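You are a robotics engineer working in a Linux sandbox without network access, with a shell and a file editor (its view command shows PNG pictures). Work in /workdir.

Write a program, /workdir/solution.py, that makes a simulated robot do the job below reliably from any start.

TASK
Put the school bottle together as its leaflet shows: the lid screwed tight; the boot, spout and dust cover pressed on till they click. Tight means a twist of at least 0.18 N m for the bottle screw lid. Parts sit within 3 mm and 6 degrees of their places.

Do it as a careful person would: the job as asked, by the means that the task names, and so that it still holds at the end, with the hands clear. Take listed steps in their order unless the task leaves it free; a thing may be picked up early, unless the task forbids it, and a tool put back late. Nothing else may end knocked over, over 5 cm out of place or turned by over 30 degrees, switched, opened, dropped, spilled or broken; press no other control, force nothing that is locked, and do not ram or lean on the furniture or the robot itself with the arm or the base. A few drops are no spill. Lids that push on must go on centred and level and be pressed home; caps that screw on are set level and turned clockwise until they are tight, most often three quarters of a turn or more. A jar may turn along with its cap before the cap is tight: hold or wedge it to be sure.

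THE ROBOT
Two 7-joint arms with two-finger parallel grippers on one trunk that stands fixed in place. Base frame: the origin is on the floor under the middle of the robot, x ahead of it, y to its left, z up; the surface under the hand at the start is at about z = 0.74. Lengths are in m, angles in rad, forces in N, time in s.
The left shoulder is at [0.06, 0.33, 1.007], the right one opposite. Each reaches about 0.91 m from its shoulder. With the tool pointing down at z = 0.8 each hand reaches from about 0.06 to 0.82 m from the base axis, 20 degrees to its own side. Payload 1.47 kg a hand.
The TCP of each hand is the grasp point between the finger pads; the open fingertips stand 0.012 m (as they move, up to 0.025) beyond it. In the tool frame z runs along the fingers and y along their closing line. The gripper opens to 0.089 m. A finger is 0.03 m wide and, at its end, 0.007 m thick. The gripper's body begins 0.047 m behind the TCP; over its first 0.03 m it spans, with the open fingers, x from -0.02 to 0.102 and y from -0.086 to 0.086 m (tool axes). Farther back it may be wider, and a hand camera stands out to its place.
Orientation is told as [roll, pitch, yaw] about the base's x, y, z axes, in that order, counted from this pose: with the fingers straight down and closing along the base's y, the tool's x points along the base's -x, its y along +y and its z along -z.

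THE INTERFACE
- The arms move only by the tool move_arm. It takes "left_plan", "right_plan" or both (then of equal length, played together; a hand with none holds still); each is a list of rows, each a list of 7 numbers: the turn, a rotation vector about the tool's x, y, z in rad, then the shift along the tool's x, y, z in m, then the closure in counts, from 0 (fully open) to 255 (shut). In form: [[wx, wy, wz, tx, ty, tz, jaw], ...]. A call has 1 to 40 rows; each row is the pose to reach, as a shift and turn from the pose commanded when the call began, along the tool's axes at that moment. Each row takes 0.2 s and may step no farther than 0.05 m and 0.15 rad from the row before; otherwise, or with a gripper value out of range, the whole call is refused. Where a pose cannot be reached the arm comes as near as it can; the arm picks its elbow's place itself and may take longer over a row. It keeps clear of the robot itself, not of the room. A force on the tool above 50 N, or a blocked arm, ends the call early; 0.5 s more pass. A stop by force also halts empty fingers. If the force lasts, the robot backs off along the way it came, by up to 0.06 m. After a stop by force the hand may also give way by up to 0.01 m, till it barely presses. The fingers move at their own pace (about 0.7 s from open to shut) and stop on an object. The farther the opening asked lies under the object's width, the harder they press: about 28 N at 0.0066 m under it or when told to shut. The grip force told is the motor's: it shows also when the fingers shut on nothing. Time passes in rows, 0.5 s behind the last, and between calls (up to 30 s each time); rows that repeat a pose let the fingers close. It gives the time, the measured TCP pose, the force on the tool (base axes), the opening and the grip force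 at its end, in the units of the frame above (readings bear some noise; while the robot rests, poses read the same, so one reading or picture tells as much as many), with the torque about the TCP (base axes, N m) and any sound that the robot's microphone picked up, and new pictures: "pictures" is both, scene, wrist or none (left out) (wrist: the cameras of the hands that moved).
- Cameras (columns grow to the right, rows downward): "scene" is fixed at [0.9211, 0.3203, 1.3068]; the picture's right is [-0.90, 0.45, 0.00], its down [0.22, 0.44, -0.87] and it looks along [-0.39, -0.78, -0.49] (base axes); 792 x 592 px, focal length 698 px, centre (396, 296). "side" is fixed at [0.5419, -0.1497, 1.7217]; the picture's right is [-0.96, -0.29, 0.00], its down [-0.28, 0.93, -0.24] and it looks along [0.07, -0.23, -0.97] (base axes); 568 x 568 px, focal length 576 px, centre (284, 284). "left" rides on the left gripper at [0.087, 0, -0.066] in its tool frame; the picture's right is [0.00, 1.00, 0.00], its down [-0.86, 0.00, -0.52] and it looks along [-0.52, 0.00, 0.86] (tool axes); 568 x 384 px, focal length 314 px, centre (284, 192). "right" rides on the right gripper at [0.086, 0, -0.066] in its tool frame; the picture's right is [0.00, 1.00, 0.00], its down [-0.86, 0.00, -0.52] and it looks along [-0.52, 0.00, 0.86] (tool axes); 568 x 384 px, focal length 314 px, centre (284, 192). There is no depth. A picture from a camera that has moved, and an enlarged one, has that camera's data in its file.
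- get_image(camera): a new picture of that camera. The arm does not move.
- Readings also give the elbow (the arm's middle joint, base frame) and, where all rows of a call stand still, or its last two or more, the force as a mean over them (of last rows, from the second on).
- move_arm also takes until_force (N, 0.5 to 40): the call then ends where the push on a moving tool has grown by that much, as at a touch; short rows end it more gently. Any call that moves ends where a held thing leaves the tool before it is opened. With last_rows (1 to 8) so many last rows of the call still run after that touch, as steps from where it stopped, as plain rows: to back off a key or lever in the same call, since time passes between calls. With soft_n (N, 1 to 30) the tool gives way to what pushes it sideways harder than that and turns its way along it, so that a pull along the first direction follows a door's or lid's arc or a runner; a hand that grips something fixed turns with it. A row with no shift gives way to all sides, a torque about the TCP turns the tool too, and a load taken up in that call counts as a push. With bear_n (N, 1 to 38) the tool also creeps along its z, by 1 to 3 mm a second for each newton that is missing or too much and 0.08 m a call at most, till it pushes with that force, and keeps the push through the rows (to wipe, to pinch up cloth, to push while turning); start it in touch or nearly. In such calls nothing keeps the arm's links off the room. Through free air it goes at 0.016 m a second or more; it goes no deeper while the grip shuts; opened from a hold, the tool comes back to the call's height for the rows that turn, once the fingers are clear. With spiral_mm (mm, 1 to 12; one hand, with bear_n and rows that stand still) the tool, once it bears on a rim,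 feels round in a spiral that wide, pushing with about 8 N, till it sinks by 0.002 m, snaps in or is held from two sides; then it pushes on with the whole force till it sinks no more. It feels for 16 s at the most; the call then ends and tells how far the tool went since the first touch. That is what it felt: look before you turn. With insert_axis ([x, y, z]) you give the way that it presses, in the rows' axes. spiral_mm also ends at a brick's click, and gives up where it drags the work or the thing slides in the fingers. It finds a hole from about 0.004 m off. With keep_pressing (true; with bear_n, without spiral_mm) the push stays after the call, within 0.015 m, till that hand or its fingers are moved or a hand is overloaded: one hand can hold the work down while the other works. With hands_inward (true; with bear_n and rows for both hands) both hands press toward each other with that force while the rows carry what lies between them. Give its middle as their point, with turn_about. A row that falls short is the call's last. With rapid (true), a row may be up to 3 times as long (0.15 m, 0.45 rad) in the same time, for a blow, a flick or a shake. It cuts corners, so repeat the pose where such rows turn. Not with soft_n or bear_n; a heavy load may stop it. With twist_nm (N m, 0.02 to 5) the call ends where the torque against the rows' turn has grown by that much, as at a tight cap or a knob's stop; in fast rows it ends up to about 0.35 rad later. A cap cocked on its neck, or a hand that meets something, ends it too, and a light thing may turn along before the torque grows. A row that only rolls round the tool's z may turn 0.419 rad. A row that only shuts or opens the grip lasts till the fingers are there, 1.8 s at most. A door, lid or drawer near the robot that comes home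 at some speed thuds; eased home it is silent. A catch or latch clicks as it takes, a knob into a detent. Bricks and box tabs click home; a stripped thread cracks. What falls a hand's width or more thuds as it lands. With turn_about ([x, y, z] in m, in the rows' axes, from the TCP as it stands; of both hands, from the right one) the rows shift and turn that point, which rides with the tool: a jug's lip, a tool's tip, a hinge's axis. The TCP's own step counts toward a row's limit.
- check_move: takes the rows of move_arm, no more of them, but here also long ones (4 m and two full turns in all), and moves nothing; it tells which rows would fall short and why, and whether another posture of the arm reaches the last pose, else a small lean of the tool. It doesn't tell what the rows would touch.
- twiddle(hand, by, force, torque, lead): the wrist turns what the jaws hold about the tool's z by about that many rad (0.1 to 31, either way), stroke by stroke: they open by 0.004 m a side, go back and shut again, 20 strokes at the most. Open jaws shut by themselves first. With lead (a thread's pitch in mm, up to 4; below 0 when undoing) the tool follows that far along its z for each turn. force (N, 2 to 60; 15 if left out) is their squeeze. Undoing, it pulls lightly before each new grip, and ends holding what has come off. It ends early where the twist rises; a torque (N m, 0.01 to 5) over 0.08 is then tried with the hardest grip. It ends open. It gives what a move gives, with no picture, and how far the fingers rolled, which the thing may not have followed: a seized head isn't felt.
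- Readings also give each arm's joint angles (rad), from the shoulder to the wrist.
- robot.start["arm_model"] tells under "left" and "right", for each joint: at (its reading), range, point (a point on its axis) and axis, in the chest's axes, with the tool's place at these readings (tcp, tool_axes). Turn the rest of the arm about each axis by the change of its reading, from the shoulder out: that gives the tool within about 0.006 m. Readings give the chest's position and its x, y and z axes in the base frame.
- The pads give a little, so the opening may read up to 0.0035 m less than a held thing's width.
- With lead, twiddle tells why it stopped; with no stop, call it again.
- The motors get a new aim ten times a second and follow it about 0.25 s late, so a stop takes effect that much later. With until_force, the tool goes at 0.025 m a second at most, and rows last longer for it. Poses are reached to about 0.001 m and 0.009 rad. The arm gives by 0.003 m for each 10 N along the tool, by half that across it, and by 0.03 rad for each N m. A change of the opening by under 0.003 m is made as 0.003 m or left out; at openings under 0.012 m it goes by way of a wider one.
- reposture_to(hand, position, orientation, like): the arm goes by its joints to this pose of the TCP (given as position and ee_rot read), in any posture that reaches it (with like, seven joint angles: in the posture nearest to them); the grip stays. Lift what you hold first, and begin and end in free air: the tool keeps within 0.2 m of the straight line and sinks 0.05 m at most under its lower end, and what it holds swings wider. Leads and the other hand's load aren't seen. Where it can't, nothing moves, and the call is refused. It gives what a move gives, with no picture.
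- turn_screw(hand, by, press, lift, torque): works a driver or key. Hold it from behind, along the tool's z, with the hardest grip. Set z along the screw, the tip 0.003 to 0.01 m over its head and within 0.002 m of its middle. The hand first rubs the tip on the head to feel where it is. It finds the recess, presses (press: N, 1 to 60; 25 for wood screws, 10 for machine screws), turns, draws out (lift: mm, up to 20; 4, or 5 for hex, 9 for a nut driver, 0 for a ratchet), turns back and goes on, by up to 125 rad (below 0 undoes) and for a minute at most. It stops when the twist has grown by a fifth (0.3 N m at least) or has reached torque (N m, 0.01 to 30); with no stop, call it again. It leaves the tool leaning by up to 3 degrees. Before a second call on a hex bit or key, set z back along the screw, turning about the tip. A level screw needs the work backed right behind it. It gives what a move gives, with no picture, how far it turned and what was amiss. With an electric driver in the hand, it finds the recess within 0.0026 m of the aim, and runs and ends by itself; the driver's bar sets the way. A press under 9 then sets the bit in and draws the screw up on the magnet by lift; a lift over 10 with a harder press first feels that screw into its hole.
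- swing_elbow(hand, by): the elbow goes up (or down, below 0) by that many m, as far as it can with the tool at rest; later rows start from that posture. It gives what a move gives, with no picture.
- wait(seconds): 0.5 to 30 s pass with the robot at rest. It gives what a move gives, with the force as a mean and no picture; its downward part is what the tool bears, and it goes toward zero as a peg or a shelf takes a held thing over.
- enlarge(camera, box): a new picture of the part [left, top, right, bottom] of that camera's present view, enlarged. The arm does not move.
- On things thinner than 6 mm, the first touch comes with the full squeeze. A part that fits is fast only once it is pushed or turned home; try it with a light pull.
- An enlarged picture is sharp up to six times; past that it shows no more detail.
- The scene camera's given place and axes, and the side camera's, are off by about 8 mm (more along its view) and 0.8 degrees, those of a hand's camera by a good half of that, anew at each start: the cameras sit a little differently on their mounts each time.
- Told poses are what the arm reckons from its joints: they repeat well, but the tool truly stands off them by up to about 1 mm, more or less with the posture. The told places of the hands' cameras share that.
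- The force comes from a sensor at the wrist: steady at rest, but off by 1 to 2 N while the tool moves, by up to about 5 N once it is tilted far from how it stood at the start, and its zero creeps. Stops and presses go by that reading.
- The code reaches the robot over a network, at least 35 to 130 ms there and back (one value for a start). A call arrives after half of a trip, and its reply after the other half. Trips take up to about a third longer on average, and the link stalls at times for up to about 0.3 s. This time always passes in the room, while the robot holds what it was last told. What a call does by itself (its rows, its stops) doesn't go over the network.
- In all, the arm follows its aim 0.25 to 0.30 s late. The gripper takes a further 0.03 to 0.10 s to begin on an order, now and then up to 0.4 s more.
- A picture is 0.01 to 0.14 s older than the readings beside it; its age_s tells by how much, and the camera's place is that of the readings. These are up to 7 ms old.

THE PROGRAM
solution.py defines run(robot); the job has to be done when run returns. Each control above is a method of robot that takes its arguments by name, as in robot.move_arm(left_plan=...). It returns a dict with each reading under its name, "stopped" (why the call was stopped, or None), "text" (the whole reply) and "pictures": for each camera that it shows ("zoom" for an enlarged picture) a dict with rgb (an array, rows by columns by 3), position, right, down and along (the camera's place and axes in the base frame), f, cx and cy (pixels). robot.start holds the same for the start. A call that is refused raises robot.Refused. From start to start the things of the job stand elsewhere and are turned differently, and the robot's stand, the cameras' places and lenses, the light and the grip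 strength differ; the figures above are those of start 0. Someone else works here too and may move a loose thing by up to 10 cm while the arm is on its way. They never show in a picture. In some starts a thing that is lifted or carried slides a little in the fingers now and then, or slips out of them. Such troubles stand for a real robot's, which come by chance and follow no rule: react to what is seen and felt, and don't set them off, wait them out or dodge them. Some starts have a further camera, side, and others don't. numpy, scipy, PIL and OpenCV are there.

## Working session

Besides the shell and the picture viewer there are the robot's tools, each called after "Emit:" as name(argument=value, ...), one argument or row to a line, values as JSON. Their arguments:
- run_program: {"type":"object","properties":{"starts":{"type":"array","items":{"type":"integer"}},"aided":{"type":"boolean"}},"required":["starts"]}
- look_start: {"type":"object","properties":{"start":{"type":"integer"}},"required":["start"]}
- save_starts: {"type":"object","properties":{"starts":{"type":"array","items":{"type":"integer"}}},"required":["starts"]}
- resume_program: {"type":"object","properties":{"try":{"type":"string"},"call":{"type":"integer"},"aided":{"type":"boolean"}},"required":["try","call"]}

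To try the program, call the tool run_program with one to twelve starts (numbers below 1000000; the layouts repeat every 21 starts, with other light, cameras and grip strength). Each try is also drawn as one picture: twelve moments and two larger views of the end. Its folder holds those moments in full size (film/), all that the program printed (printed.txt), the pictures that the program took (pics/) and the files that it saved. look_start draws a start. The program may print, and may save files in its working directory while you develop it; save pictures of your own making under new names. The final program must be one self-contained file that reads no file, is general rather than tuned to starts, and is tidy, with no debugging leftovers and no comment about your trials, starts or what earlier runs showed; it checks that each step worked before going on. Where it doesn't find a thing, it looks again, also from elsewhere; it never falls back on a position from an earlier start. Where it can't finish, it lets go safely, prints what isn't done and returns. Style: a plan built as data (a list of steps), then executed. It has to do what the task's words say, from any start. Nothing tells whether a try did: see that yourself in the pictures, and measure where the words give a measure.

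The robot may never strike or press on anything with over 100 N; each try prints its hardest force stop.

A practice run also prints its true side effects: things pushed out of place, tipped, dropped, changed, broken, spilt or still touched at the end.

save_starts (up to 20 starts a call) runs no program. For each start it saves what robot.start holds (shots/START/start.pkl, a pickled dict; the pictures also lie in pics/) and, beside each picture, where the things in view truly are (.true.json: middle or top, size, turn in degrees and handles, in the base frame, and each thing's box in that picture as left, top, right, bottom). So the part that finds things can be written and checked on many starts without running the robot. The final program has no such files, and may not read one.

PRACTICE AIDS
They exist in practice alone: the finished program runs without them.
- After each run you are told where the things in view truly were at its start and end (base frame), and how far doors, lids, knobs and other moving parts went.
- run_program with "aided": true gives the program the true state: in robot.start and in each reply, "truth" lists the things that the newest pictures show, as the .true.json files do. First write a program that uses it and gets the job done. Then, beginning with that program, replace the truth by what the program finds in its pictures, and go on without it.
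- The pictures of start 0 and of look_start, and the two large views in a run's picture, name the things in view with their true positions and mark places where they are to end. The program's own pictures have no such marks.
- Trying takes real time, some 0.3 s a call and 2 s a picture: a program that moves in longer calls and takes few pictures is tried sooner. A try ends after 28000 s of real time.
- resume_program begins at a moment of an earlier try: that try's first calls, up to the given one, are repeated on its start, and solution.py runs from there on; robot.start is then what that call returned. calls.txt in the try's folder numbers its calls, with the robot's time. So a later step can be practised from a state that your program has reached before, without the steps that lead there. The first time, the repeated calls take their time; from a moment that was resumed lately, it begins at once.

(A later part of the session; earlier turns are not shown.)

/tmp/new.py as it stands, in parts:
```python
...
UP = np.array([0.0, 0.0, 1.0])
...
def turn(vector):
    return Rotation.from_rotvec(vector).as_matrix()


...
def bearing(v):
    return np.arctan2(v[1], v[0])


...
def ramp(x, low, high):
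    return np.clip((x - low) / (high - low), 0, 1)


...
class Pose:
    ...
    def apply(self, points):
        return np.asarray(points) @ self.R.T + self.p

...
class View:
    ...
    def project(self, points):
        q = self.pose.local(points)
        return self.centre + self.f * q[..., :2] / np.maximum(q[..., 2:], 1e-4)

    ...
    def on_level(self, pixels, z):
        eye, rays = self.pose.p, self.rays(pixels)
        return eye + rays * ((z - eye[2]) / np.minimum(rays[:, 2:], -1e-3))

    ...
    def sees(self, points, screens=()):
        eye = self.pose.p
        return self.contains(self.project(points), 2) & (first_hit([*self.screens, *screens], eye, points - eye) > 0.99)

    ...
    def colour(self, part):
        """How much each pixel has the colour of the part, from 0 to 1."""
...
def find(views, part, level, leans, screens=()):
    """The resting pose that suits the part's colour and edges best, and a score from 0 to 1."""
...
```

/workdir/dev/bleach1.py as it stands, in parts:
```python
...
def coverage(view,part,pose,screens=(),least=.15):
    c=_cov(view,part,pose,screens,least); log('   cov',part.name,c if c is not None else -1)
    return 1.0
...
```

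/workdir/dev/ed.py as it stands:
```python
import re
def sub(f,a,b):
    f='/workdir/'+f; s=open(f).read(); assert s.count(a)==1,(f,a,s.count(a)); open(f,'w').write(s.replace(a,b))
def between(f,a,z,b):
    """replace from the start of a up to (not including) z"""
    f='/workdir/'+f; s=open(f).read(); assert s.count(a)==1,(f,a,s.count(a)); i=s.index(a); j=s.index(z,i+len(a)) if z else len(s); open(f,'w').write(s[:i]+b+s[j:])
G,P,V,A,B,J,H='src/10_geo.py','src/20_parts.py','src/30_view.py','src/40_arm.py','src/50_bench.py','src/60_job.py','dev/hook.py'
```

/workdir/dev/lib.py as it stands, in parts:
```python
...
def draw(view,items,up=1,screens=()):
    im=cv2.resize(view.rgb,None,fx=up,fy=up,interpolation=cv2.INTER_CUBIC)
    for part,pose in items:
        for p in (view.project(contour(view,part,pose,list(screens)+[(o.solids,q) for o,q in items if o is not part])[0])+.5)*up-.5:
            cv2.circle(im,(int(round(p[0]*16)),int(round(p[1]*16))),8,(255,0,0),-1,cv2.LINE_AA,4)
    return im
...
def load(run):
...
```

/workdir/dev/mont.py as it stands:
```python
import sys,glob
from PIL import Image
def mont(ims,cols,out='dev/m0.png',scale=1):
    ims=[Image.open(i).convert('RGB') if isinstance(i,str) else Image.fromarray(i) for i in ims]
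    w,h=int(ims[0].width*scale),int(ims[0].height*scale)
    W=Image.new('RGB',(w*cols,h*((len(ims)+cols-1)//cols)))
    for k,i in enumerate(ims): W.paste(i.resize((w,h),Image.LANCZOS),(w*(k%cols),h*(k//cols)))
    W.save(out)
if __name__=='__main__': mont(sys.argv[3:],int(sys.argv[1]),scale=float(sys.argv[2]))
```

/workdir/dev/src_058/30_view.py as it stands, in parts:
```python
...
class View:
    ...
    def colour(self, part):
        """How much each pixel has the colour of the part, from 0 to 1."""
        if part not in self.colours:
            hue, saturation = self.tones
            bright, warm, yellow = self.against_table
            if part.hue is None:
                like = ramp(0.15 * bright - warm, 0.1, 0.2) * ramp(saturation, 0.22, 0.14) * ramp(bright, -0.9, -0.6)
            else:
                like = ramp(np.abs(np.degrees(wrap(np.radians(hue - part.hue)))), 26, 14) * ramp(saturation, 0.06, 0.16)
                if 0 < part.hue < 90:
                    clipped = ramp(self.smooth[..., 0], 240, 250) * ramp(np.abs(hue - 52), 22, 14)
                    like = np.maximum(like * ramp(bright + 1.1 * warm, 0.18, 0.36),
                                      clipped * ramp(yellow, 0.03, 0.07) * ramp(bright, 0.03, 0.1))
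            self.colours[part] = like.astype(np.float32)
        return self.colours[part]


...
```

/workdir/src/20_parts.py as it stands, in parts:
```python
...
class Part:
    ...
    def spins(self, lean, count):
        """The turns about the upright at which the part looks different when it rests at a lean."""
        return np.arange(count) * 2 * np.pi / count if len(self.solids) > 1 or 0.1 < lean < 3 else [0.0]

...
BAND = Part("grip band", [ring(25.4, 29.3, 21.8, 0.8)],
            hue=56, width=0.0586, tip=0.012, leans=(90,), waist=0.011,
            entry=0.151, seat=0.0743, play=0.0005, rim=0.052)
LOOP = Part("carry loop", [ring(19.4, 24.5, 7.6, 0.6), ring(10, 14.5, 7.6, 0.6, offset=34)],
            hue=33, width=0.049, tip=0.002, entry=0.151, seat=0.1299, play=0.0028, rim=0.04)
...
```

Emit:
run_program(
  starts=[30003,101,102,103,104,105],
  aided=true,
)

```text
start 30003: the program ran to its end; ended at 1032 s after 593 calls; force stops 0; side effects: none; picture: runs/065_start30003/film.png
truly, at the start (base frame, m): bottle boot middle [0.666, -0.389, 0.755], turned -139.0 degrees; grip band middle [0.663, -0.521, 0.751], turned -57.0 degrees; carry loop middle [0.437, -0.446, 0.744], turned -137.0 degrees; fruit basket insert middle [0.779, -0.366, 0.771], turned -6.0 degrees; school bottle middle [0.889, -0.255, 0.813], turned -131.0 degrees; bottle screw lid middle [0.557, -0.488, 0.755], turned -127.0 degrees; drinking spout middle [0.542, -0.272, 0.752], turned -168.0 degrees; dust cover middle [0.686, -0.285, 0.757], turned -115.0 degrees; green felt marker middle [0.302, -0.588, 0.748], turned -41.0 degrees; pink felt marker middle [0.338, -0.624, 0.748], turned -48.0 degrees; red felt marker middle [0.383, -0.668, 0.748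], turned -43.0 degrees; blue felt marker middle [0.419, -0.705, 0.748], turned -49.0 degrees; yellow marker cap middle [0.238, -0.691, 0.759], turned -45.0 degrees; purple marker cap middle [0.194, -0.648, 0.759], turned -45.0 degrees; red marker cap middle [0.154, -0.687, 0.759], turned -45.0 degrees; marker stand middle [0.265, -0.838, 0.762], turned -135.0 degrees
truly, at the end (base frame, m): bottle boot middle [0.47, -0.379, 0.755], turned -139.0 degrees; grip band middle [0.47, -0.379, 0.825], turned -49.0 degrees; carry loop middle [0.46, -0.383, 0.873], turned -155.0 degrees; fruit basket insert middle [0.471, -0.378, 0.862], turned -12.0 degrees; school bottle middle [0.47, -0.379, 0.817], turned -142.0 degrees; bottle screw lid middle [0.47, -0.379, 0.895], turned 7.0 degrees; drinking spout middle [0.47, -0.379, 0.913], turned -171.0 degrees; dust cover middle [0.47, -0.379, 0.914], turned -122.0 degrees; green felt marker middle [0.302, -0.588, 0.748], turned -41.0 degrees; packed supply bin middle [0.673, 0.43, 0.906], turned -51.0 degrees; pink felt marker middle [0.338, -0.624, 0.748], turned -48.0 degrees; red felt marker middle [0.383, -0.668, 0.748], turned -43.0 degrees; backpack middle [0.632, 0.379, 0.796], turned 135.0 degrees
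lay the carry loop round the neck: the carry loop is not where it was
lay the carry loop round the neck: the assembled bottle has slipped out of the fingers
set the spout on the lid: the spout has slipped out of the fingers
done

start 101: the program ran to its end; ended at 1237 s after 603 calls; force stops 0; side effects: kid basket on the floor; picture: runs/065_start101/film.png
truly, at the start (base frame, m): bottle boot middle [0.698, -0.412, 0.755], turned -135.0 degrees; grip band middle [0.583, -0.552, 0.751], turned -54.0 degrees; carry loop middle [0.475, -0.366, 0.744], turned -89.0 degrees; fruit basket insert middle [0.798, -0.33, 0.771], turned -29.0 degrees; school bottle middle [0.749, -0.154, 0.813], turned -124.0 degrees; bottle screw lid middle [0.551, -0.466, 0.755], turned -171.0 degrees; drinking spout middle [0.595, -0.234, 0.752], turned -104.0 degrees; dust cover middle [0.678, -0.314, 0.757], turned -122.0 degrees; green felt marker middle [0.302, -0.588, 0.748], turned -41.0 degrees; pink felt marker middle [0.338, -0.624, 0.748], turned -48.0 degrees; red felt marker middle [0.383, -0.668, 0.748], turned -43.0 degrees; blue felt marker middle [0.419, -0.705, 0.748], turned -49.0 degrees; yellow marker cap middle [0.238, -0.691, 0.759], turned -45.0 degrees; purple marker cap middle [0.194, -0.648, 0.759], turned -45.0 degrees
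truly, at the end (base frame, m): bottle boot middle [0.469, -0.351, 0.755], turned -134.0 degrees; grip band middle [0.468, -0.351, 0.825], turned -33.0 degrees; carry loop middle [0.477, -0.343, 0.873], turned 44.0 degrees; fruit basket insert middle [0.171, -0.282, 0.017], turned -129.0 degrees; school bottle middle [0.469, -0.351, 0.818], turned -143.0 degrees; bottle screw lid middle [0.551, -0.466, 0.755], turned -171.0 degrees; drinking spout middle [0.595, -0.234, 0.752], turned -104.0 degrees; dust cover middle [0.678, -0.314, 0.757], turned -122.0 degrees; green felt marker middle [0.302, -0.588, 0.748], turned -41.0 degrees; packed supply bin middle [0.673, 0.43, 0.906], turned -51.0 degrees; pink felt marker middle [0.338, -0.624, 0.748], turned -48.0 degrees; red felt marker middle [0.383, -0.668, 0.748], turned -43.0 degrees; backpack middle [0.632, 0.379, 0.796], turned 135.0 degrees
lay the carry loop round the neck: the carry loop has slipped out of the fingers
hang the fruit basket in the mouth: the fruit basket has slipped out of the fingers
hang the fruit basket in the mouth: the hand met something on its way to the assembled bottle
hang the fruit basket in the mouth: the hand met something on its way to the assembled bottle
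hang the fruit basket in the mouth: the fruit basket is not where it was
hang the fruit basket in the mouth: the hand met something on its way to the assembled bottle
hang the fruit basket in the mouth: the fruit basket is not where it was
hang the fruit basket in the mouth: the fruit basket is not where it was
hang the fruit basket in the mouth: the fruit basket is not where it was
not done: hang the fruit basket in the mouth; set the lid on the neck; hold the bottle and screw the lid tight; let go of the bottle; set the spout on the lid; press the spout home; set the dust cover over the spout; press the dust cover home; take the hands clear

start 102: the program ran to its end; ended at 1355 s after 568 calls; force stops 0; side effects: kid loop on the floor; picture: runs/065_start102/film.png
truly, at the start (base frame, m): bottle boot middle [0.633, -0.437, 0.755], turned -145.0 degrees; grip band middle [0.609, -0.542, 0.751], turned -58.0 degrees; carry loop middle [0.52, -0.362, 0.744], turned -128.0 degrees; fruit basket insert middle [0.772, -0.412, 0.771], turned -12.0 degrees; school bottle middle [0.776, -0.164, 0.813], turned -157.0 degrees; bottle screw lid middle [0.532, -0.46, 0.755], turned -171.0 degrees; drinking spout middle [0.58, -0.288, 0.752], turned -161.0 degrees; dust cover middle [0.683, -0.296, 0.757], turned -148.0 degrees; green felt marker middle [0.302, -0.588, 0.748], turned -41.0 degrees; pink felt marker middle [0.338, -0.624, 0.748], turned -48.0 degrees; red felt marker middle [0.382, -0.669, 0.748], turned -43.0 degrees; blue felt marker middle [0.419, -0.705, 0.748], turned -49.0 degrees; yellow marker cap middle [0.238, -0.692, 0.759], turned -45.0 degrees; purple marker cap middle [0.194, -0.648, 0.759], turned -45.0 degrees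; pink marker cap middle [0.198, -0.731, 0.759], turned -45.0 degrees; red marker cap middle [0.154, -0.687, 0.759], turned -45.0 degrees
truly, at the end (base frame, m): 
lay the carry loop round the neck: the carry loop has slipped out of the fingers
lay the carry loop round the neck: the carry loop is not in its place
lay the carry loop round the neck: the carry loop is not in its place
lay the carry loop round the neck: the carry loop is not in its place
lay the carry loop round the neck: the carry loop is not in its place
lay the carry loop round the neck: the carry loop is not in its place
lay the carry loop round the neck: the carry loop is not in its place
lay the carry loop round the neck: the carry loop is not in its place
not done: lay the carry loop round the neck; hang the fruit basket in the mouth; set the lid on the neck; hold the bottle and screw the lid tight; let go of the bottle; set the spout on the lid; press the spout home; set the dust cover over the spout; press the dust cover home; take the hands clear

start 103: the program ran to its end; ended at 1137 s after 551 calls; force stops 0; side effects: kid basket on the floor; picture: runs/065_start103/film.png
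truly, at the start (base frame, m): bottle boot middle [0.655, -0.43, 0.755], turned -163.0 degrees; grip band middle [0.579, -0.575, 0.751], turned -56.0 degrees; carry loop middle [0.439, -0.394, 0.744], turned -119.0 degrees; fruit basket insert middle [0.694, -0.32, 0.771], turned -39.0 degrees; school bottle middle [0.801, -0.331, 0.813], turned -113.0 degrees; bottle screw lid middle [0.563, -0.462, 0.755], turned -146.0 degrees; drinking spout middle [0.627, -0.216, 0.752], turned -132.0 degrees; dust cover middle [0.508, -0.321, 0.757], turned -131.0 degrees; green felt marker middle [0.302, -0.588, 0.748], turned -41.0 degrees; pink felt marker middle [0.338, -0.624, 0.748], turned -48.0 degrees; red felt marker middle [0.383, -0.668, 0.748], turned -43.0 degrees; blue felt marker middle [0.419, -0.705, 0.748], turned -49.0 degrees; yellow marker cap middle [0.238, -0.691, 0.759], turned -45.0 degrees; purple marker cap middle [0.194, -0.648, 0.759], turned -45.0 degrees
truly, at the end (base frame, m): bottle boot middle [0.361, -0.432, 0.755], turned -174.0 degrees; grip band middle [0.36, -0.432, 0.825], turned -52.0 degrees; carry loop middle [0.35, -0.436, 0.875], turned -157.0 degrees; fruit basket insert middle [-0.113, -0.446, 0.017], turned 101.0 degrees; school bottle middle [0.361, -0.432, 0.818], turned -113.0 degrees; bottle screw lid middle [0.563, -0.462, 0.755], turned -146.0 degrees; drinking spout middle [0.627, -0.216, 0.752], turned -132.0 degrees; dust cover middle [0.508, -0.321, 0.757], turned -131.0 degrees; green felt marker middle [0.302, -0.588, 0.748], turned -41.0 degrees; packed supply bin middle [0.673, 0.43, 0.906], turned -51.0 degrees; pink felt marker middle [0.338, -0.624, 0.748], turned -48.0 degrees; red felt marker middle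 [0.383, -0.668, 0.748], turned -43.0 degrees; backpack middle [0.632, 0.379, 0.796], turned 135.0 degrees
hang the fruit basket in the mouth: the fruit basket has slipped out of the fingers
hang the fruit basket in the mouth: the fruit basket is not where it was
hang the fruit basket in the mouth: the fruit basket is not where it was
hang the fruit basket in the mouth: the fruit basket has not been found
hang the fruit basket in the mouth: the fruit basket has not been found
hang the fruit basket in the mouth: the fruit basket is not where it was
hang the fruit basket in the mouth: the fruit basket is not where it was
hang the fruit basket in the mouth: the fruit basket is not where it was
not done: hang the fruit basket in the mouth; set the lid on the neck; hold the bottle and screw the lid tight; let go of the bottle; set the spout on the lid; press the spout home; set the dust cover over the spout; press the dust cover home; take the hands clear

start 104: the program ran to its end; ended at 1104 s after 650 calls; force stops 0; side effects: none; picture: runs/065_start104/film.png
truly, at the start (base frame, m): bottle boot middle [0.702, -0.401, 0.755], turned -102.0 degrees; grip band middle [0.664, -0.496, 0.751], turned -52.0 degrees; carry loop middle [0.468, -0.411, 0.744], turned -120.0 degrees; fruit basket insert middle [0.777, -0.297, 0.771], turned -79.0 degrees; school bottle middle [0.808, -0.195, 0.813], turned -106.0 degrees; bottle screw lid middle [0.543, -0.464, 0.755], turned -154.0 degrees; drinking spout middle [0.507, -0.292, 0.752], turned -157.0 degrees; dust cover middle [0.596, -0.261, 0.757], turned -169.0 degrees; green felt marker middle [0.302, -0.588, 0.748], turned -41.0 degrees; pink felt marker middle [0.338, -0.624, 0.748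], turned -48.0 degrees; red felt marker middle [0.383, -0.668, 0.748], turned -43.0 degrees; blue felt marker middle [0.419, -0.705, 0.748], turned -49.0 degrees; purple marker cap middle [0.194, -0.648, 0.759], turned -45.0 degrees; red marker cap middle [0.154, -0.687, 0.759], turned -45.0 degrees
truly, at the end (base frame, m): bottle boot middle [0.637, -0.184, 0.755], turned -64.0 degrees; grip band middle [0.638, -0.185, 0.825], turned -24.0 degrees; carry loop middle [0.63, -0.194, 0.873], turned -127.0 degrees; fruit basket insert middle [0.637, -0.185, 0.862], turned -69.0 degrees; school bottle middle [0.637, -0.184, 0.818], turned -105.0 degrees; bottle screw lid middle [0.637, -0.184, 0.895], turned -36.0 degrees; drinking spout middle [0.637, -0.184, 0.914], turned -147.0 degrees; dust cover middle [0.637, -0.184, 0.914], turned 129.0 degrees; green felt marker middle [0.302, -0.588, 0.748], turned -41.0 degrees; packed supply bin middle [0.673, 0.43, 0.906], turned -51.0 degrees; pink felt marker middle [0.338, -0.624, 0.748], turned -48.0 degrees; red felt marker middle [0.383, -0.668, 0.748], turned -43.0 degrees; backpack middle [0.632, 0.379, 0.796], turned 135.0 degrees
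stand the boot on the clear spot: the boot has slipped out of the fingers
set the bottle in the boot: the bottle has slipped out of the fingers
set the dust cover over the spout: the dust cover has slipped out of the fingers
done

start 105: the program ran to its end; ended at 835 s after 495 calls; force stops 0; side effects: none; picture: runs/065_start105/film.png
truly, at the start (base frame, m): bottle boot middle [0.628, -0.436, 0.755], turned -120.0 degrees; grip band middle [0.656, -0.562, 0.751], turned -36.0 degrees; carry loop middle [0.463, -0.378, 0.744], turned -85.0 degrees; fruit basket insert middle [0.731, -0.411, 0.771], turned -61.0 degrees; school bottle middle [0.835, -0.219, 0.813], turned -171.0 degrees; bottle screw lid middle [0.542, -0.491, 0.755], turned -123.0 degrees; drinking spout middle [0.631, -0.238, 0.752], turned -135.0 degrees; dust cover middle [0.677, -0.321, 0.757], turned -164.0 degrees; green felt marker middle [0.302, -0.588, 0.748], turned -41.0 degrees; pink felt marker middle [0.338, -0.624, 0.748], turned -48.0 degrees; red felt marker middle [0.383, -0.668, 0.748], turned -43.0 degrees; blue felt marker middle [0.419, -0.705, 0.748], turned -49.0 degrees
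truly, at the end (base frame, m): bottle boot middle [0.539, -0.288, 0.755], turned -104.0 degrees; grip band middle [0.539, -0.287, 0.825], turned -10.0 degrees; carry loop middle [0.53, -0.293, 0.873], turned -147.0 degrees; fruit basket insert middle [0.54, -0.287, 0.862], turned -50.0 degrees; school bottle middle [0.539, -0.288, 0.818], turned -176.0 degrees; bottle screw lid middle [0.539, -0.288, 0.895], turned -163.0 degrees; drinking spout middle [0.539, -0.288, 0.914], turned -136.0 degrees; dust cover middle [0.539, -0.288, 0.914], turned -158.0 degrees; green felt marker middle [0.302, -0.588, 0.748], turned -41.0 degrees; packed supply bin middle [0.673, 0.43, 0.906], turned -51.0 degrees; pink felt marker middle [0.338, -0.624, 0.748], turned -48.0 degrees; red felt marker middle [0.383, -0.668, 0.748], turned -43.0 degrees; backpack middle [0.632, 0.379, 0.796], turned 135.0 degrees
set the lid on the neck: the lid has slipped out of the fingers
done
```

```bash
cd /workdir; for s in 30003 101 102 103; do echo "## $s"; grep -E "RETRY|LETGO|spot \[|heard|Trace" runs/065_start$s/log.txt | grep -vE 'heard: snap' | cut -c1-150 | head -24; done
```

```text
## 30003
  0/0   == find the parts and a clear spot [-0.97 -0.42 0.33 2.34 0.14 1.20 2.43]
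 14/4   spot [0.64 -0.18 0.74] 0.12
 20/4   == stand the boot on the clear spot [-0.20 0.67 0.56 1.64 -0.41 0.96 2.25]
 20/4   spot [0.64 -0.18 0.74] 0.12
154/39  RETRY the carry loop is not where it was
171/43  spot [0.63 -0.16 0.74] 0.16
184/47  RETRY the assembled bottle has slipped out of the fingers
417/92  LETGO spout [542.3 -272.1 915.4] lean 179.7
418/92     ! heard: thud [-1.07 0.34 1.29 2.05 -0.38 1.02 0.29]
419/92  RETRY the spout has slipped out of the fingers
436/96  spot [0.47 -0.38 0.74] 0.17
544/125 LETGO dust cover [687.1 -286.3 776.9] lean 179.6
## 101
  0/0   == find the parts and a clear spot [-1.15 -0.31 0.76 2.03 0.22 1.34 2.68]
 14/4   spot [0.38 -0.42 0.74] 0.11
 21/4   == stand the boot on the clear spot [-2.44 0.35 2.11 2.70 -0.48 0.69 2.76]
 21/4   spot [0.38 -0.42 0.74] 0.11
188/42  LETGO carry loop [410.6 -389.1 947.6] lean 179.9
190/42  RETRY the carry loop has slipped out of the fingers
266/64  LETGO fruit basket [362.2 -426.6 984.3] lean 168.5
267/64     ! heard: thud [-2.43 1.10 2.32 2.57 -0.72 1.32 -0.05]
268/64  RETRY the fruit basket has slipped out of the fingers
299/72  spot [0.47 -0.35 0.74] 0.16
306/74  RETRY the hand met something on its way to the assembled bottle
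336/82  spot [0.44 -0.38 0.74] 0.16
343/84  RETRY the hand met something on its way to the assembled bottle
394/99  RETRY the fruit basket is not where it was
425/107 spot [0.47 -0.35 0.74] 0.16
432/109 RETRY the hand met something on its way to the assembled bottle
461/117 spot [0.47 -0.35 0.74] 0.16
479/121    ! heard: thud, thud [-1.85 -1.66 1.22 2.27 1.40 1.89 0.86]
502/128 RETRY the fruit basket is not where it was
556/143 RETRY the fruit basket is not where it was
599/156 RETRY the fruit basket is not where it was
## 102
  0/0   == find the parts and a clear spot [-1.25 -0.43 0.66 2.11 0.26 1.38 2.46]
 14/4   spot [0.41 -0.41 0.74] 0.15
 21/4   == stand the boot on the clear spot [-2.23 0.26 1.97 2.62 -0.39 0.66 2.69]
 21/4   spot [0.41 -0.41 0.74] 0.15
176/45  LETGO carry loop [390.7 -410.3 927.6] lean 179.7
177/45     ! heard: thud, thud, thud [-0.65 -0.43 0.39 2.55 0.19 1.00 -0.53]
178/45  RETRY the carry loop has slipped out of the fingers
233/61  RETRY the carry loop is not in its place
289/77  RETRY the carry loop is not in its place
343/93  RETRY the carry loop is not in its place
397/109 RETRY the carry loop is not in its place
452/125 RETRY the carry loop is not in its place
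506/141 RETRY the carry loop is not in its place
563/157 RETRY the carry loop is not in its place
## 103
  0/0   == find the parts and a clear spot [-1.23 -0.37 0.74 2.03 0.25 1.39 2.57]
 13/4   spot [0.36 -0.43 0.74] -0.0482
 20/4   == stand the boot on the clear spot [-2.54 0.43 2.14 2.75 -0.56 0.71 2.81]
 20/4   spot [0.36 -0.43 0.74] -0.0482
220/52  LETGO fruit basket [317.3 -443.9 1000.3] lean 179.8
221/52     ! heard: thud [-2.44 1.06 2.39 2.48 -0.64 1.57 0.01]
222/52     ! heard: thud, thud [-2.45 1.08 2.36 2.53 -0.67 1.54 0.01]
222/52  RETRY the fruit basket has slipped out of the fingers
278/67  RETRY the fruit basket is not where it was
328/82  RETRY the fruit basket is not where it was
363/91  RETRY the fruit basket has not been found
395/100 RETRY the fruit basket has not been found
447/115 RETRY the fruit basket is not where it was
496/130 RETRY the fruit basket is not where it was
546/145 RETRY the fruit basket is not where it was
```

View /workdir/runs/065_start102/film.png

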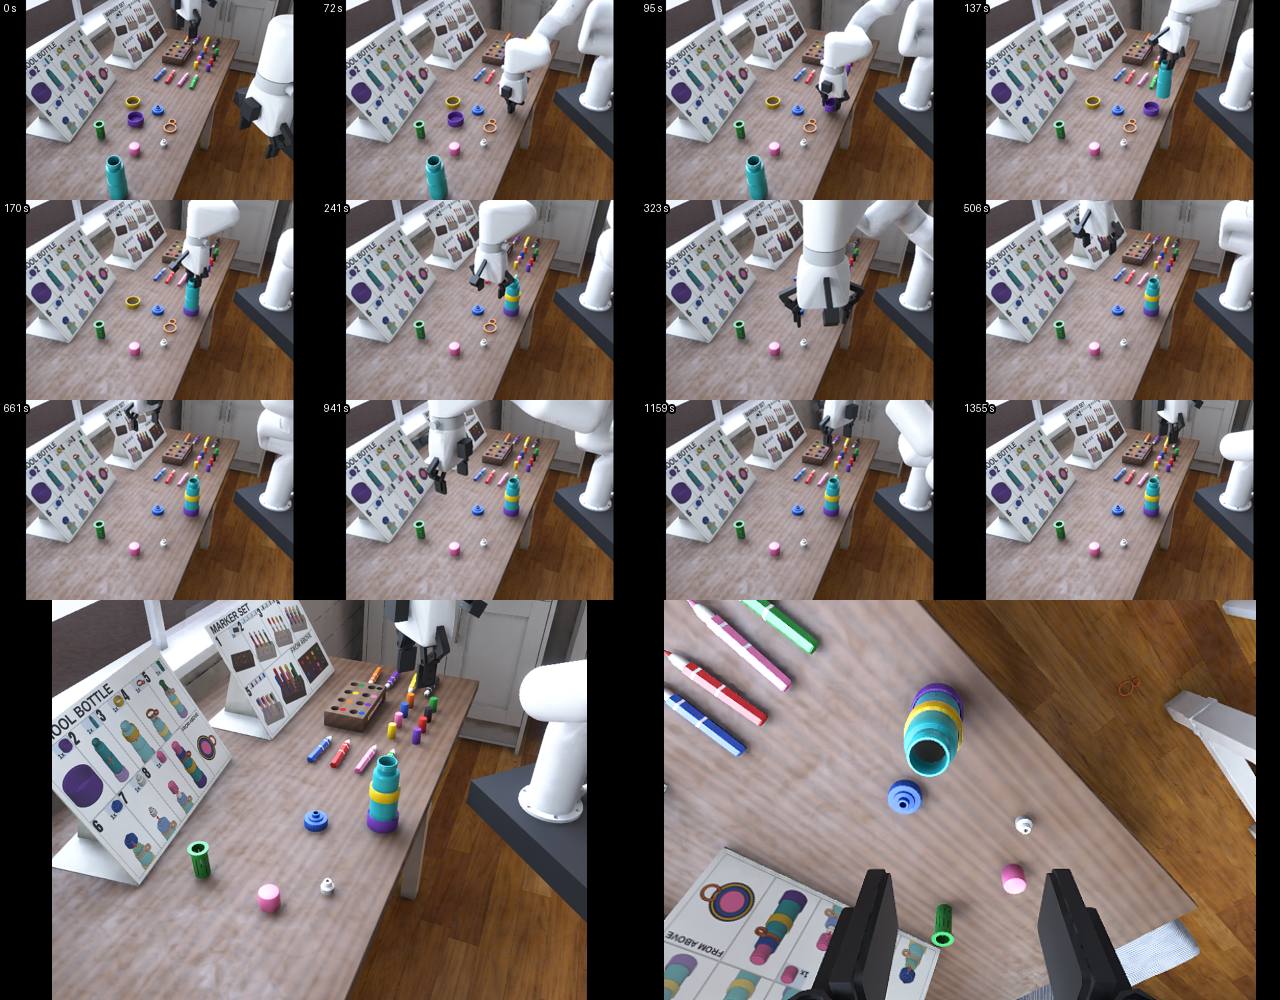

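```bash
cd /workdir; for r in 033 041 043 057 058 062 063; do for d in runs/${r}_*; do n=$(grep -cE "slipped|as it was taken" $d/printed.txt); echo "$d $n $(grep -E 'slipped|as it was taken|come off|not where' $d/printed.txt | sed 's/.*: the //' | cut -c1-30 | tr '\n' ';' | cut -c1-150) -> $(tail -1 $d/printed.txt | cut -c1-8)"; done; done | grep -v ' 0  -> done'; ls -d runs/033_* runs/041_* runs/043_* runs/057_* runs/058_* | wc -l; grep -E "LETGO|RETRY" runs/065_start10[45]/log.txt | cut -c1-120; sed -n '/^268/,/^306/p' runs/065_start101/log.txt | cut -c1-170
```

```text
runs/033_start11 0 lid is not where it was; -> done
runs/033_start13 0 dust cover is not where it was; -> done
runs/033_start14 0 dust cover is not where it was; -> done
runs/033_start15 0 carry loop has come off;fruit basket is not where it w; -> done
runs/033_start16 0 boot is not where it was; -> done
runs/041_start108 0 grip band is not where it was; -> done
runs/041_start113 0 boot is not where it was;carry loop has come off; -> done
runs/041_start120 0 dust cover is not where it was; -> done
runs/041_start150 1 fruit basket is not where it w;set the lid on the neck: what ; -> done
runs/041_start161 0 carry loop is not where it was; -> done
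runs/041_start164 0  -> not done
runs/041_start172 1 slide the grip band down the b; -> done
runs/041_start19 0 boot is not where it was; -> done
runs/043_start1009 3 bottle has slipped out of the ;bottle has slipped out of the ;fruit basket has slipped out o; -> done
runs/043_start1010 0  -> not done
runs/043_start1014 1 spout is not where it was;assembled bottle has slipped o; -> done
runs/043_start1016 3 fruit basket has slipped out o;fruit basket has slipped out o;fruit basket has slipped out o; -> not done
runs/057_start11074 1 grip band has slipped out of t; -> done
runs/057_start14408 1 bottle has slipped out of the ; -> done
runs/057_start7741 1 bottle has slipped out of the ; -> not done
runs/062_start30003 2 fruit basket is not where it w;spout has slipped out of the f;assembled bottle has slipped o; -> not done
46
runs/065_start104/log.txt: 37/8   RETRY the boot has slipped out of the fingers
runs/065_start104/log.txt:116/32  LETGO bottle [800.9 -197.0 932.4] lean 163.1
runs/065_start104/log.txt:118/32  RETRY the bottle has slipped out of the fingers
runs/065_start104/log.txt:502/122 LETGO dust cover [614.6 -192.9 976.8] lean 162.7
runs/065_start104/log.txt:504/122 RETRY the dust cover has slipped out of the fingers
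runs/065_start105/log.txt:165/42  LETGO carry loop [462.4 -366.3 764.4] lean 179.8
runs/065_start105/log.txt:240/62  LETGO lid [549.7 -420.0 953.9] lean 179.4
runs/065_start105/log.txt:242/62  RETRY the lid has slipped out of the fingers
268/64  RETRY the fruit basket has slipped out of the fingers
272/64  untwisted [-0.93 -0.61 0.56 2.15 0.31 1.53 2.67]
285/68  search assembled bottle [380.9 -420.1 739.5] 0.66 T[381 -420 744] tilt 0
285/68  search fruit basket [346.5 -411.0 753.8] lean 86.0 0.50 T[323 -437 734] tilt 117
285/68  search lid [550.8 -466.0 739.5] 0.81 T[551 -466 740] tilt 0
285/68  search dust cover [677.7 -313.7 739.5] 0.81 T[678 -314 740] tilt 0
285/68  search spout [595.1 -234.1 739.5] 0.79 T[595 -234 740] tilt 0
292/70  search fruit basket [346.9 -411.7 753.8] lean 86.0 0.47 T[323 -437 734] tilt 117
299/72  search fruit basket [344.9 -412.0 753.8] lean 86.0 0.46 T[323 -437 734] tilt 117
299/72  spot [0.47 -0.35 0.74] 0.16
299/72  grasp assembled bottle -0.0334 [0.00 0.00 0.00] 0.0095
304/74  locate assembled bottle [381.5 -420.0 739.5] 0.79 0.80 T[381 -420 744] tilt 0
306/74  RETRY the hand met something on its way to the assembled bottle
```

```bash
cd /workdir; sed -n '/^178/,/^233/p' runs/065_start102/log.txt | grep -v '  press' | cut -c1-190; grep -h perched runs/0[3-6]*/log.txt | cut -c1-90 | awk '{print $3,$4,$5,$6,$7,$8,$9}' | sort | uniq | head -50; python - <<'F'
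import sys; sys.path.insert(0,'dev')
from lib import *
A=load('065_start102'); B=load('065_start101')
mont([draw(v,list(v.places.items())) for v in (A[54],A[55],A[56],B[73],B[74],B[84])],3,scale=.8)
F
```

```text
178/45  RETRY the carry loop has slipped out of the fingers
193/49  search assembled bottle [409.5 -409.7 739.7] 0.69
193/49  search carry loop [241.8 -825.8 739.7] 0.27
193/49  search fruit basket [771.5 -411.0 739.7] 0.77
193/49  search lid [531.9 -460.0 739.7] 0.83
193/49  search dust cover [682.5 -295.5 739.7] 0.81
193/49  search spout [579.2 -287.7 739.7] 0.77
200/51  search carry loop [241.8 -825.8 739.7] 0.27
208/53  search carry loop [235.3 -826.1 739.7] 0.26
212/54  perched carry loop 0.53
216/56    either [-0.62 0.65 -0.00] [-0.00 -0.00 0.00] 0.23 [-0.8 1.9 -3.7] [-3.5 -1.5 0.0] 0.25
216/56  inspect carry loop [409.3 -408.6 739.7] 0.81 off [-0.65 -0.62 -0.00] 0.0007 0.23 0.28
219/57  perched carry loop 0.55
222/59  locate assembled bottle [409.3 -408.3 739.7] 0.90 0.80
233/61    either [-0.25 0.90 -0.00] [0.00 -0.00 0.00] 0.26 [-1.1 2.4 -4.7] [-3.7 -1.4 0.0] 0.27
bottle 0     
bottle 0 T[803 -196 740] tilt 0
bottle [0.00 0.00 0.00 0.00 0.00 0.00
carry loop 0.13    
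carry loop 0.13 T[423 -360 740] tilt
carry loop 0.14    
carry loop 0.16    
carry loop 0.16 T[404 -395 740] tilt
carry loop 0.50    
carry loop 0.51    
carry loop 0.52    
carry loop 0.53    
carry loop 0.54    
carry loop 0.55    
carry loop [0.00 0.00 0.00 0.00 0.00
carry loop [0.41 0.37 0.34 0.35 0.33
carry loop [0.49 0.48 0.47 0.48 0.43
dust cover 0.0352    
dust cover 0.0683 T[567 -289 735] tilt
dust cover [0.00 0.00 0.01 0.00 0.00
dust cover [0.01 0.00 0.00 0.00 0.00
fruit basket 0.0205 T[171 -282 -11] tilt
fruit basket 0.0229 T[171 -282 -11] tilt
fruit basket 0.0303 T[-113 -446 -10] tilt
fruit basket 0.0306 T[323 -437 733] tilt
fruit basket 0.0322 T[-113 -446 -10] tilt
fruit basket 0.0329 T[-113 -446 -10] tilt
fruit basket 0.0350    
fruit basket 0.0354 T[-113 -446 -10] tilt
fruit basket 0.0382    
fruit basket 0.0397 T[-113 -446 -10] tilt
fruit basket 0.0399 T[-113 -446 -10] tilt
fruit basket 0.0431 T[171 -282 -11] tilt
fruit basket 0.0447 T[-113 -446 -10] tilt
fruit basket 0.0494    
fruit basket 0.0532    
fruit basket 0.14    
fruit basket 0.78    
fruit basket 0.81    
fruit basket [0.01 0.02 0.02 0.02 0.00
fruit basket [0.04 0.03 0.01 0.02 0.00
fruit basket [0.08 0.05 0.08 0.05 0.04
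fruit basket [0.77 0.77 0.77 0.78 0.79
grip band 0.0000    
grip band 0.0037    
grip band 0.0102    
grip band [0.00 0.00 0.00 0.00 0.00
lid 0     
lid 0.18 T[546 -418 740] tilt 0
lid [0.00 0.00 0.00 0.00 0.00 0.00
```

View /workdir/dev/m0.png

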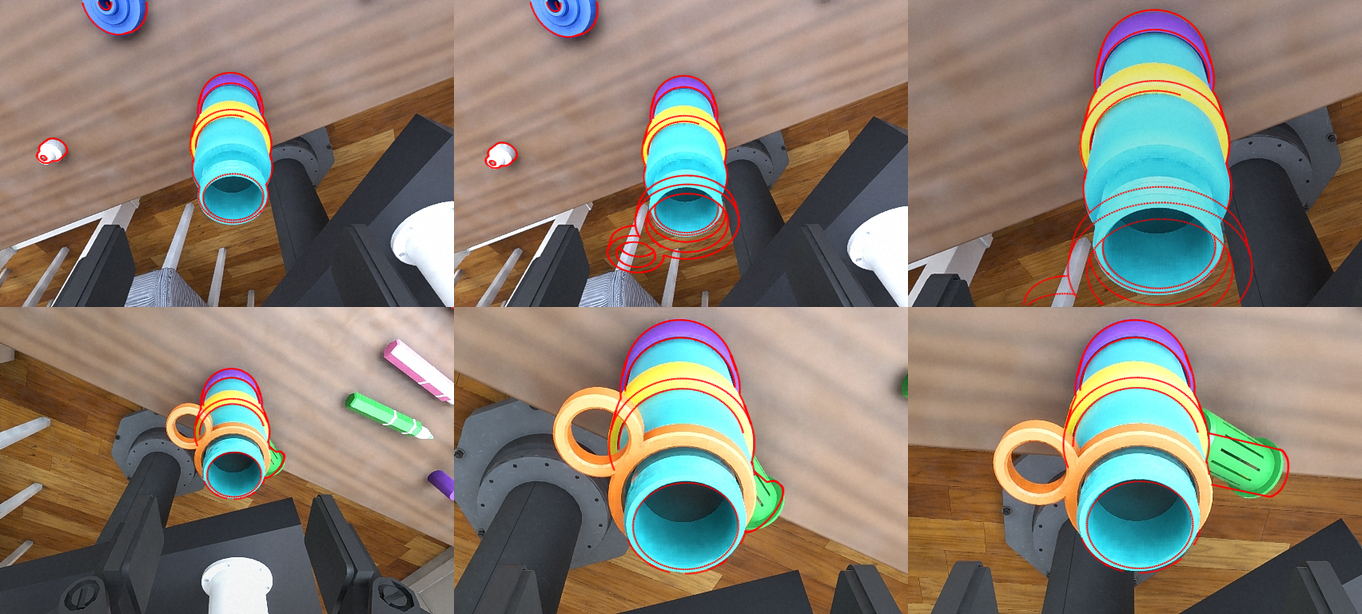

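```bash
cd /workdir; cat > dev/t15.py <<'F'
import sys; sys.path.insert(0,'dev')
from lib import *
import os
for d in sorted(glob.glob('runs/057_*')+glob.glob('runs/043_*')+glob.glob('runs/065_*')):
    V=load(os.path.basename(d)); L=[];Fl=[];L2=[]
    for v in V[1:]:
        if v.e['kind']!='right' or len(L)>2 and len(L2)>2: continue
        on=v.work is not None and LOOP in v.work.members and v.work in v.places
        if on and len(L)<3 or (LOOP in v.places and not v.e['held'] and len(L2)<3 and v.e['n']>20):
            pose=v.places[v.work]*v.work.members[LOOP] if on else v.places[LOOP]
            pts=pose.apply(LOOP.cloud); scr=[(p.solids,q) for p,q in v.places.items()]
            pts=pts[v.sees(pts,scr)]
            if len(pts)<60: continue
            c,r=v.project(pts).round().astype(int).T
            g,w,y=v.against_table; red=g+w-y; like=v.colour(LOOP)
            k=like[r,c]>.5
            if k.sum()<20: continue
            (L if on else L2).append(red[r,c][k])
            far=v.on_level(np.argwhere(like>.5)[:,::-1],.74); m=(far[:,0]-far[:,1]<.6)
            if on: Fl.append(red[like>.5][m])
    f=lambda X:np.percentile(np.concatenate(X),[10,30,50,90]) if X and len(np.concatenate(X)) else None
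    print(os.path.basename(d)[:14].ljust(15),'on',f(L),'table',f(L2),'floor',f(Fl))
F
timeout 560 python dev/t15.py
```

```text
043_start1009   on [-0.01  0.11  0.16  0.3 ] table [-0.03  0.18  0.25  0.37] floor [-0.33 -0.28 -0.23 -0.14]
043_start1010   on [-0.12  0.09  0.17  0.31] table [-0.5   0.05  0.22  0.48] floor [-0.42 -0.36 -0.32 -0.17]
043_start1011   on [-0.11  0.13  0.2   0.26] table [-0.14  0.04  0.19  0.29] floor [-0.39 -0.31 -0.27 -0.17]
043_start1012   on [0.11 0.3  0.38 0.49] table [-0.05  0.19  0.38  0.63] floor [-0.28 -0.17 -0.08  0.04]
043_start1013   on [-0.09  0.07  0.18  0.31] table [-0.06  0.16  0.26  0.47] floor [-0.36 -0.29 -0.25 -0.13]
043_start1014   on [-0.12  0.1   0.17  0.25] table [0.02 0.21 0.28 0.37] floor [-0.31 -0.26 -0.22 -0.05]
043_start1015   on [-0.14  0.04  0.17  0.27] table [-0.45 -0.05  0.17  0.42] floor [-0.32 -0.26 -0.22 -0.03]
043_start1016   on [0.12 0.25 0.32 0.46] table [-0.25  0.18  0.31  0.49] floor [-0.36 -0.25 -0.17 -0.04]
043_start1017   on [-0.2   0.01  0.14  0.33] table [-0.37  0.14  0.31  0.47] floor None
043_start1018   on [-0.23  0.12  0.29  0.41] table [-0.3   0.06  0.24  0.45] floor [-0.33 -0.25 -0.2  -0.1 ]
043_start1019   on [-0.14  0.13  0.22  0.36] table [-0.26  0.14  0.27  0.42] floor [-0.39 -0.34 -0.3  -0.12]
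043_start1020   on [-0.07  0.12  0.21  0.33] table [-0.16  0.13  0.19  0.29] floor [-0.3  -0.23 -0.19 -0.09]
057_start11074  on [0.01 0.2  0.28 0.35] table [-0.    0.15  0.21  0.37] floor [-0.38 -0.31 -0.27 -0.18]
057_start12185  on [-0.13  0.07  0.18  0.28] table [-0.17 -0.01  0.12  0.23] floor [-0.33 -0.26 -0.21 -0.05]
057_start13296  on [-0.02  0.14  0.23  0.32] table [-0.24  0.11  0.2   0.31] floor [-0.33 -0.26 -0.21 -0.12]
057_start14408  on [-0.2   0.03  0.15  0.32] table [0.1  0.2  0.26 0.4 ] floor [-0.38 -0.32 -0.28 -0.09]
057_start2021   on [-0.1   0.1   0.19  0.32] table [-0.18  0.02  0.16  0.33] floor [-0.31 -0.23 -0.18 -0.06]
057_start3305   on [-0.32 -0.15  0.03  0.27] table [-0.25  0.12  0.26  0.39] floor None
057_start4417   on [-0.14  0.01  0.15  0.32] table [-0.22  0.13  0.21  0.33] floor [-0.4  -0.33 -0.28 -0.08]
057_start5523   on [-0.17  0.02  0.07  0.14] table [-0.24  0.08  0.19  0.32] floor [-0.41 -0.37 -0.34 -0.25]
057_start6630   on [-0.04  0.13  0.19  0.27] table [-0.19  0.12  0.24  0.46] floor [-0.34 -0.28 -0.24 -0.13]
057_start7741   on None table [-0.16  0.19  0.28  0.37] floor None
057_start8852   on [-0.15  0.12  0.23  0.34] table [-0.35  0.13  0.25  0.39] floor [-0.36 -0.32 -0.28 -0.13]
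057_start9963   on [-0.21 -0.05  0.12  0.34] table [-0.32  0.12  0.33  0.56] floor None
065_start101    on [-0.03  0.15  0.22  0.44] table [-0.27  0.14  0.31  0.44] floor [-0.4  -0.32 -0.25 -0.13]
065_start102    on None table [-0.11  0.21  0.38  0.55] floor None
065_start103    on [0.01 0.17 0.28 0.38] table [-0.33  0.22  0.33  0.44] floor [-0.36 -0.29 -0.24 -0.12]
065_start104    on [-0.12  0.1   0.19  0.29] table [0.09 0.19 0.24 0.36] floor [-0.34 -0.28 -0.24 -0.12]
065_start105    on [-0.16  0.08  0.2   0.3 ] table [-0.22  0.14  0.23  0.35] floor [-0.35 -0.3  -0.28 -0.18]
065_start30003  on [-0.02  0.15  0.22  0.33] table [-0.09  0.14  0.23  0.32] floor [-0.28 -0.22 -0.17 -0.07]
```

```bash
cd /workdir; cat > dev/t16.py <<'F'
import sys; sys.path.insert(0,'dev')
from lib import *
import os
out=[]
for d in sorted(glob.glob('runs/057_*')+glob.glob('runs/043_*')+glob.glob('runs/065_*')):
    V=load(os.path.basename(d)); row=[]
    for v in V[1:5]: v.camera.cast=V[5].camera.cast; v.camera.mount=V[5].camera.mount
    for part in (LOOP,BAND):
        pose,s=find(V[1:5],part,.74,[0.]); row+=[s,np.linalg.norm(pose.p-V[5].places[part].p)*1e3]
        c=[coverage(v,part,v.places[part],[(p.solids,q) for p,q in v.places.items() if p is not part],.5) for v in V[5:60] if v.e['kind']=='right' and part in v.places and v.e['held'] and v.e['held'][0]==part.name]
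        c=[x for x in c if x is not None]; row.append(min(c) if c else 1)
    out.append(row)
out=np.array(out); print('min',out.min(0),'\nmed',np.median(out,0),'\nmax',out.max(0))
V=load('065_start102'); v=V[54]; foot=v.places[v.work]
print(max(coverage(v,LOOP,Pose(foot.p+h*UP,turn(s*UP)),[(v.work.solids,foot)]) or 0 for h in np.arange(LOOP.seat,.155,.003) for s in LOOP.spins(0,24)))
V=load('065_start101'); w=V[65].work
pose,s=find(V[65:69],w,.7395,[0.]); print('tab',np.degrees(bearing(pose.R@w.members[LOOP].R[:,0])),s,'before',np.degrees(bearing(V[64].places[V[64].work].R@w.members[LOOP].R[:,0])))
F
python dev/t16.py > /tmp/a.txt &
sleep 3; cd dev; python - <<'F'
from ed import *
sub(V,'''                    like = np.maximum(like * ramp(bright + 1.1 * warm, 0.18, 0.36),
''','''                    unlike_floor = np.maximum(ramp(bright + warm - yellow, -0.25, -0.05), 0.3)
                    like = np.maximum(like * ramp(bright + 1.1 * warm, 0.18, 0.36) * unlike_floor,
''')
F
cd ..; python dev/t16.py > /tmp/b.txt; wait; cat /tmp/a.txt /tmp/b.txt
```

```text
min [0.58 0.03 0.38 0.77 0.03 0.61] 
med [0.68 0.37 0.67 0.82 0.37 0.84] 
max [0.72 1.07 1.   0.85 1.07 1.  ]
0.52666986
tab 179.56664044544274 0.656483830942381 before -157.93335951485852
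min [0.58 0.03 0.35 0.6  0.03 0.28] 
med [0.68 0.37 0.58 0.69 0.37 0.64] 
max [0.71 1.07 1.   0.77 1.07 1.  ]
0.3043874
tab -90.4333595641245 0.6796864627690878 before -157.93335951485852
```

```bash
cd /workdir/dev; python - <<'F'
from ed import *
sub(V,'''                    unlike_floor = np.maximum(ramp(bright + warm - yellow, -0.25, -0.05), 0.3)
                    like = np.maximum(like * ramp(bright + 1.1 * warm, 0.18, 0.36) * unlike_floor,
                                      clipped * ramp(yellow, 0.03, 0.07) * ramp(bright, 0.03, 0.1))
''','''                    like = np.maximum(like * ramp(bright + 1.1 * warm, 0.18, 0.36),
                                      clipped * ramp(yellow, 0.03, 0.07) * ramp(bright, 0.03, 0.1))
                if part is LOOP:    # the floor has its hue, but is darker
                    like = like * np.maximum(ramp(bright + warm - yellow, -0.25, -0.05), 0.3)
''')
F
cd ..; python - <<'F'
import sys; sys.path.insert(0,'dev')
from lib import *
V=load('061_start0')
print(' '.join('%d:%s%s'%(k,v.e['kind'][0],'*'+v.e['held'][0][-4:] if v.e['held'] else '') for k,v in enumerate(V) if v))
mont([V[k].rgb for k in (1,2,3,4,6,7,11,31,35,41,43,45,71,81,83,85)],4,scale=.6)
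F
```

```text
1:r 2:r 3:r 4:r 5:s 6:r 7:z 8:r 9:z 10:r 11:z 12:r 13:z 14:r 15:z 16:r 17:z 18:r 19:z 20:r*ttle 21:z*ttle 22:z*ttle 23:r*ttle 24:r 25:z 26:r 27:z 28:r 29:z 30:r 31:z 32:r 33:z 34:r*band 35:z*band 36:z*band 37:r*band 38:r 39:z 40:r 41:z 42:r 43:z 44:r*loop 45:z*loop 46:z*loop 47:r*loop 48:r 49:z 50:r 51:z 52:r 53:z 54:r*sket 55:z*sket 56:z*sket 57:r*sket 58:r 59:z 60:r 61:z 62:r 63:z 64:r*lid 65:z*lid 66:z*lid 67:r*lid 68:r 69:z 70:r 71:z 72:r 73:z 74:r 75:z 76:r 77:z 78:r 79:z 80:r*pout 81:z*pout 82:z*pout 83:r*pout 84:z*pout 85:z*pout 86:r*pout 87:r 88:z 89:r 90:z 91:r 92:z 93:r 94:z 95:r 96:z 97:r*over 98:z*over 99:z*over 100:r*over 101:r 102:z 103:r 104:z
```

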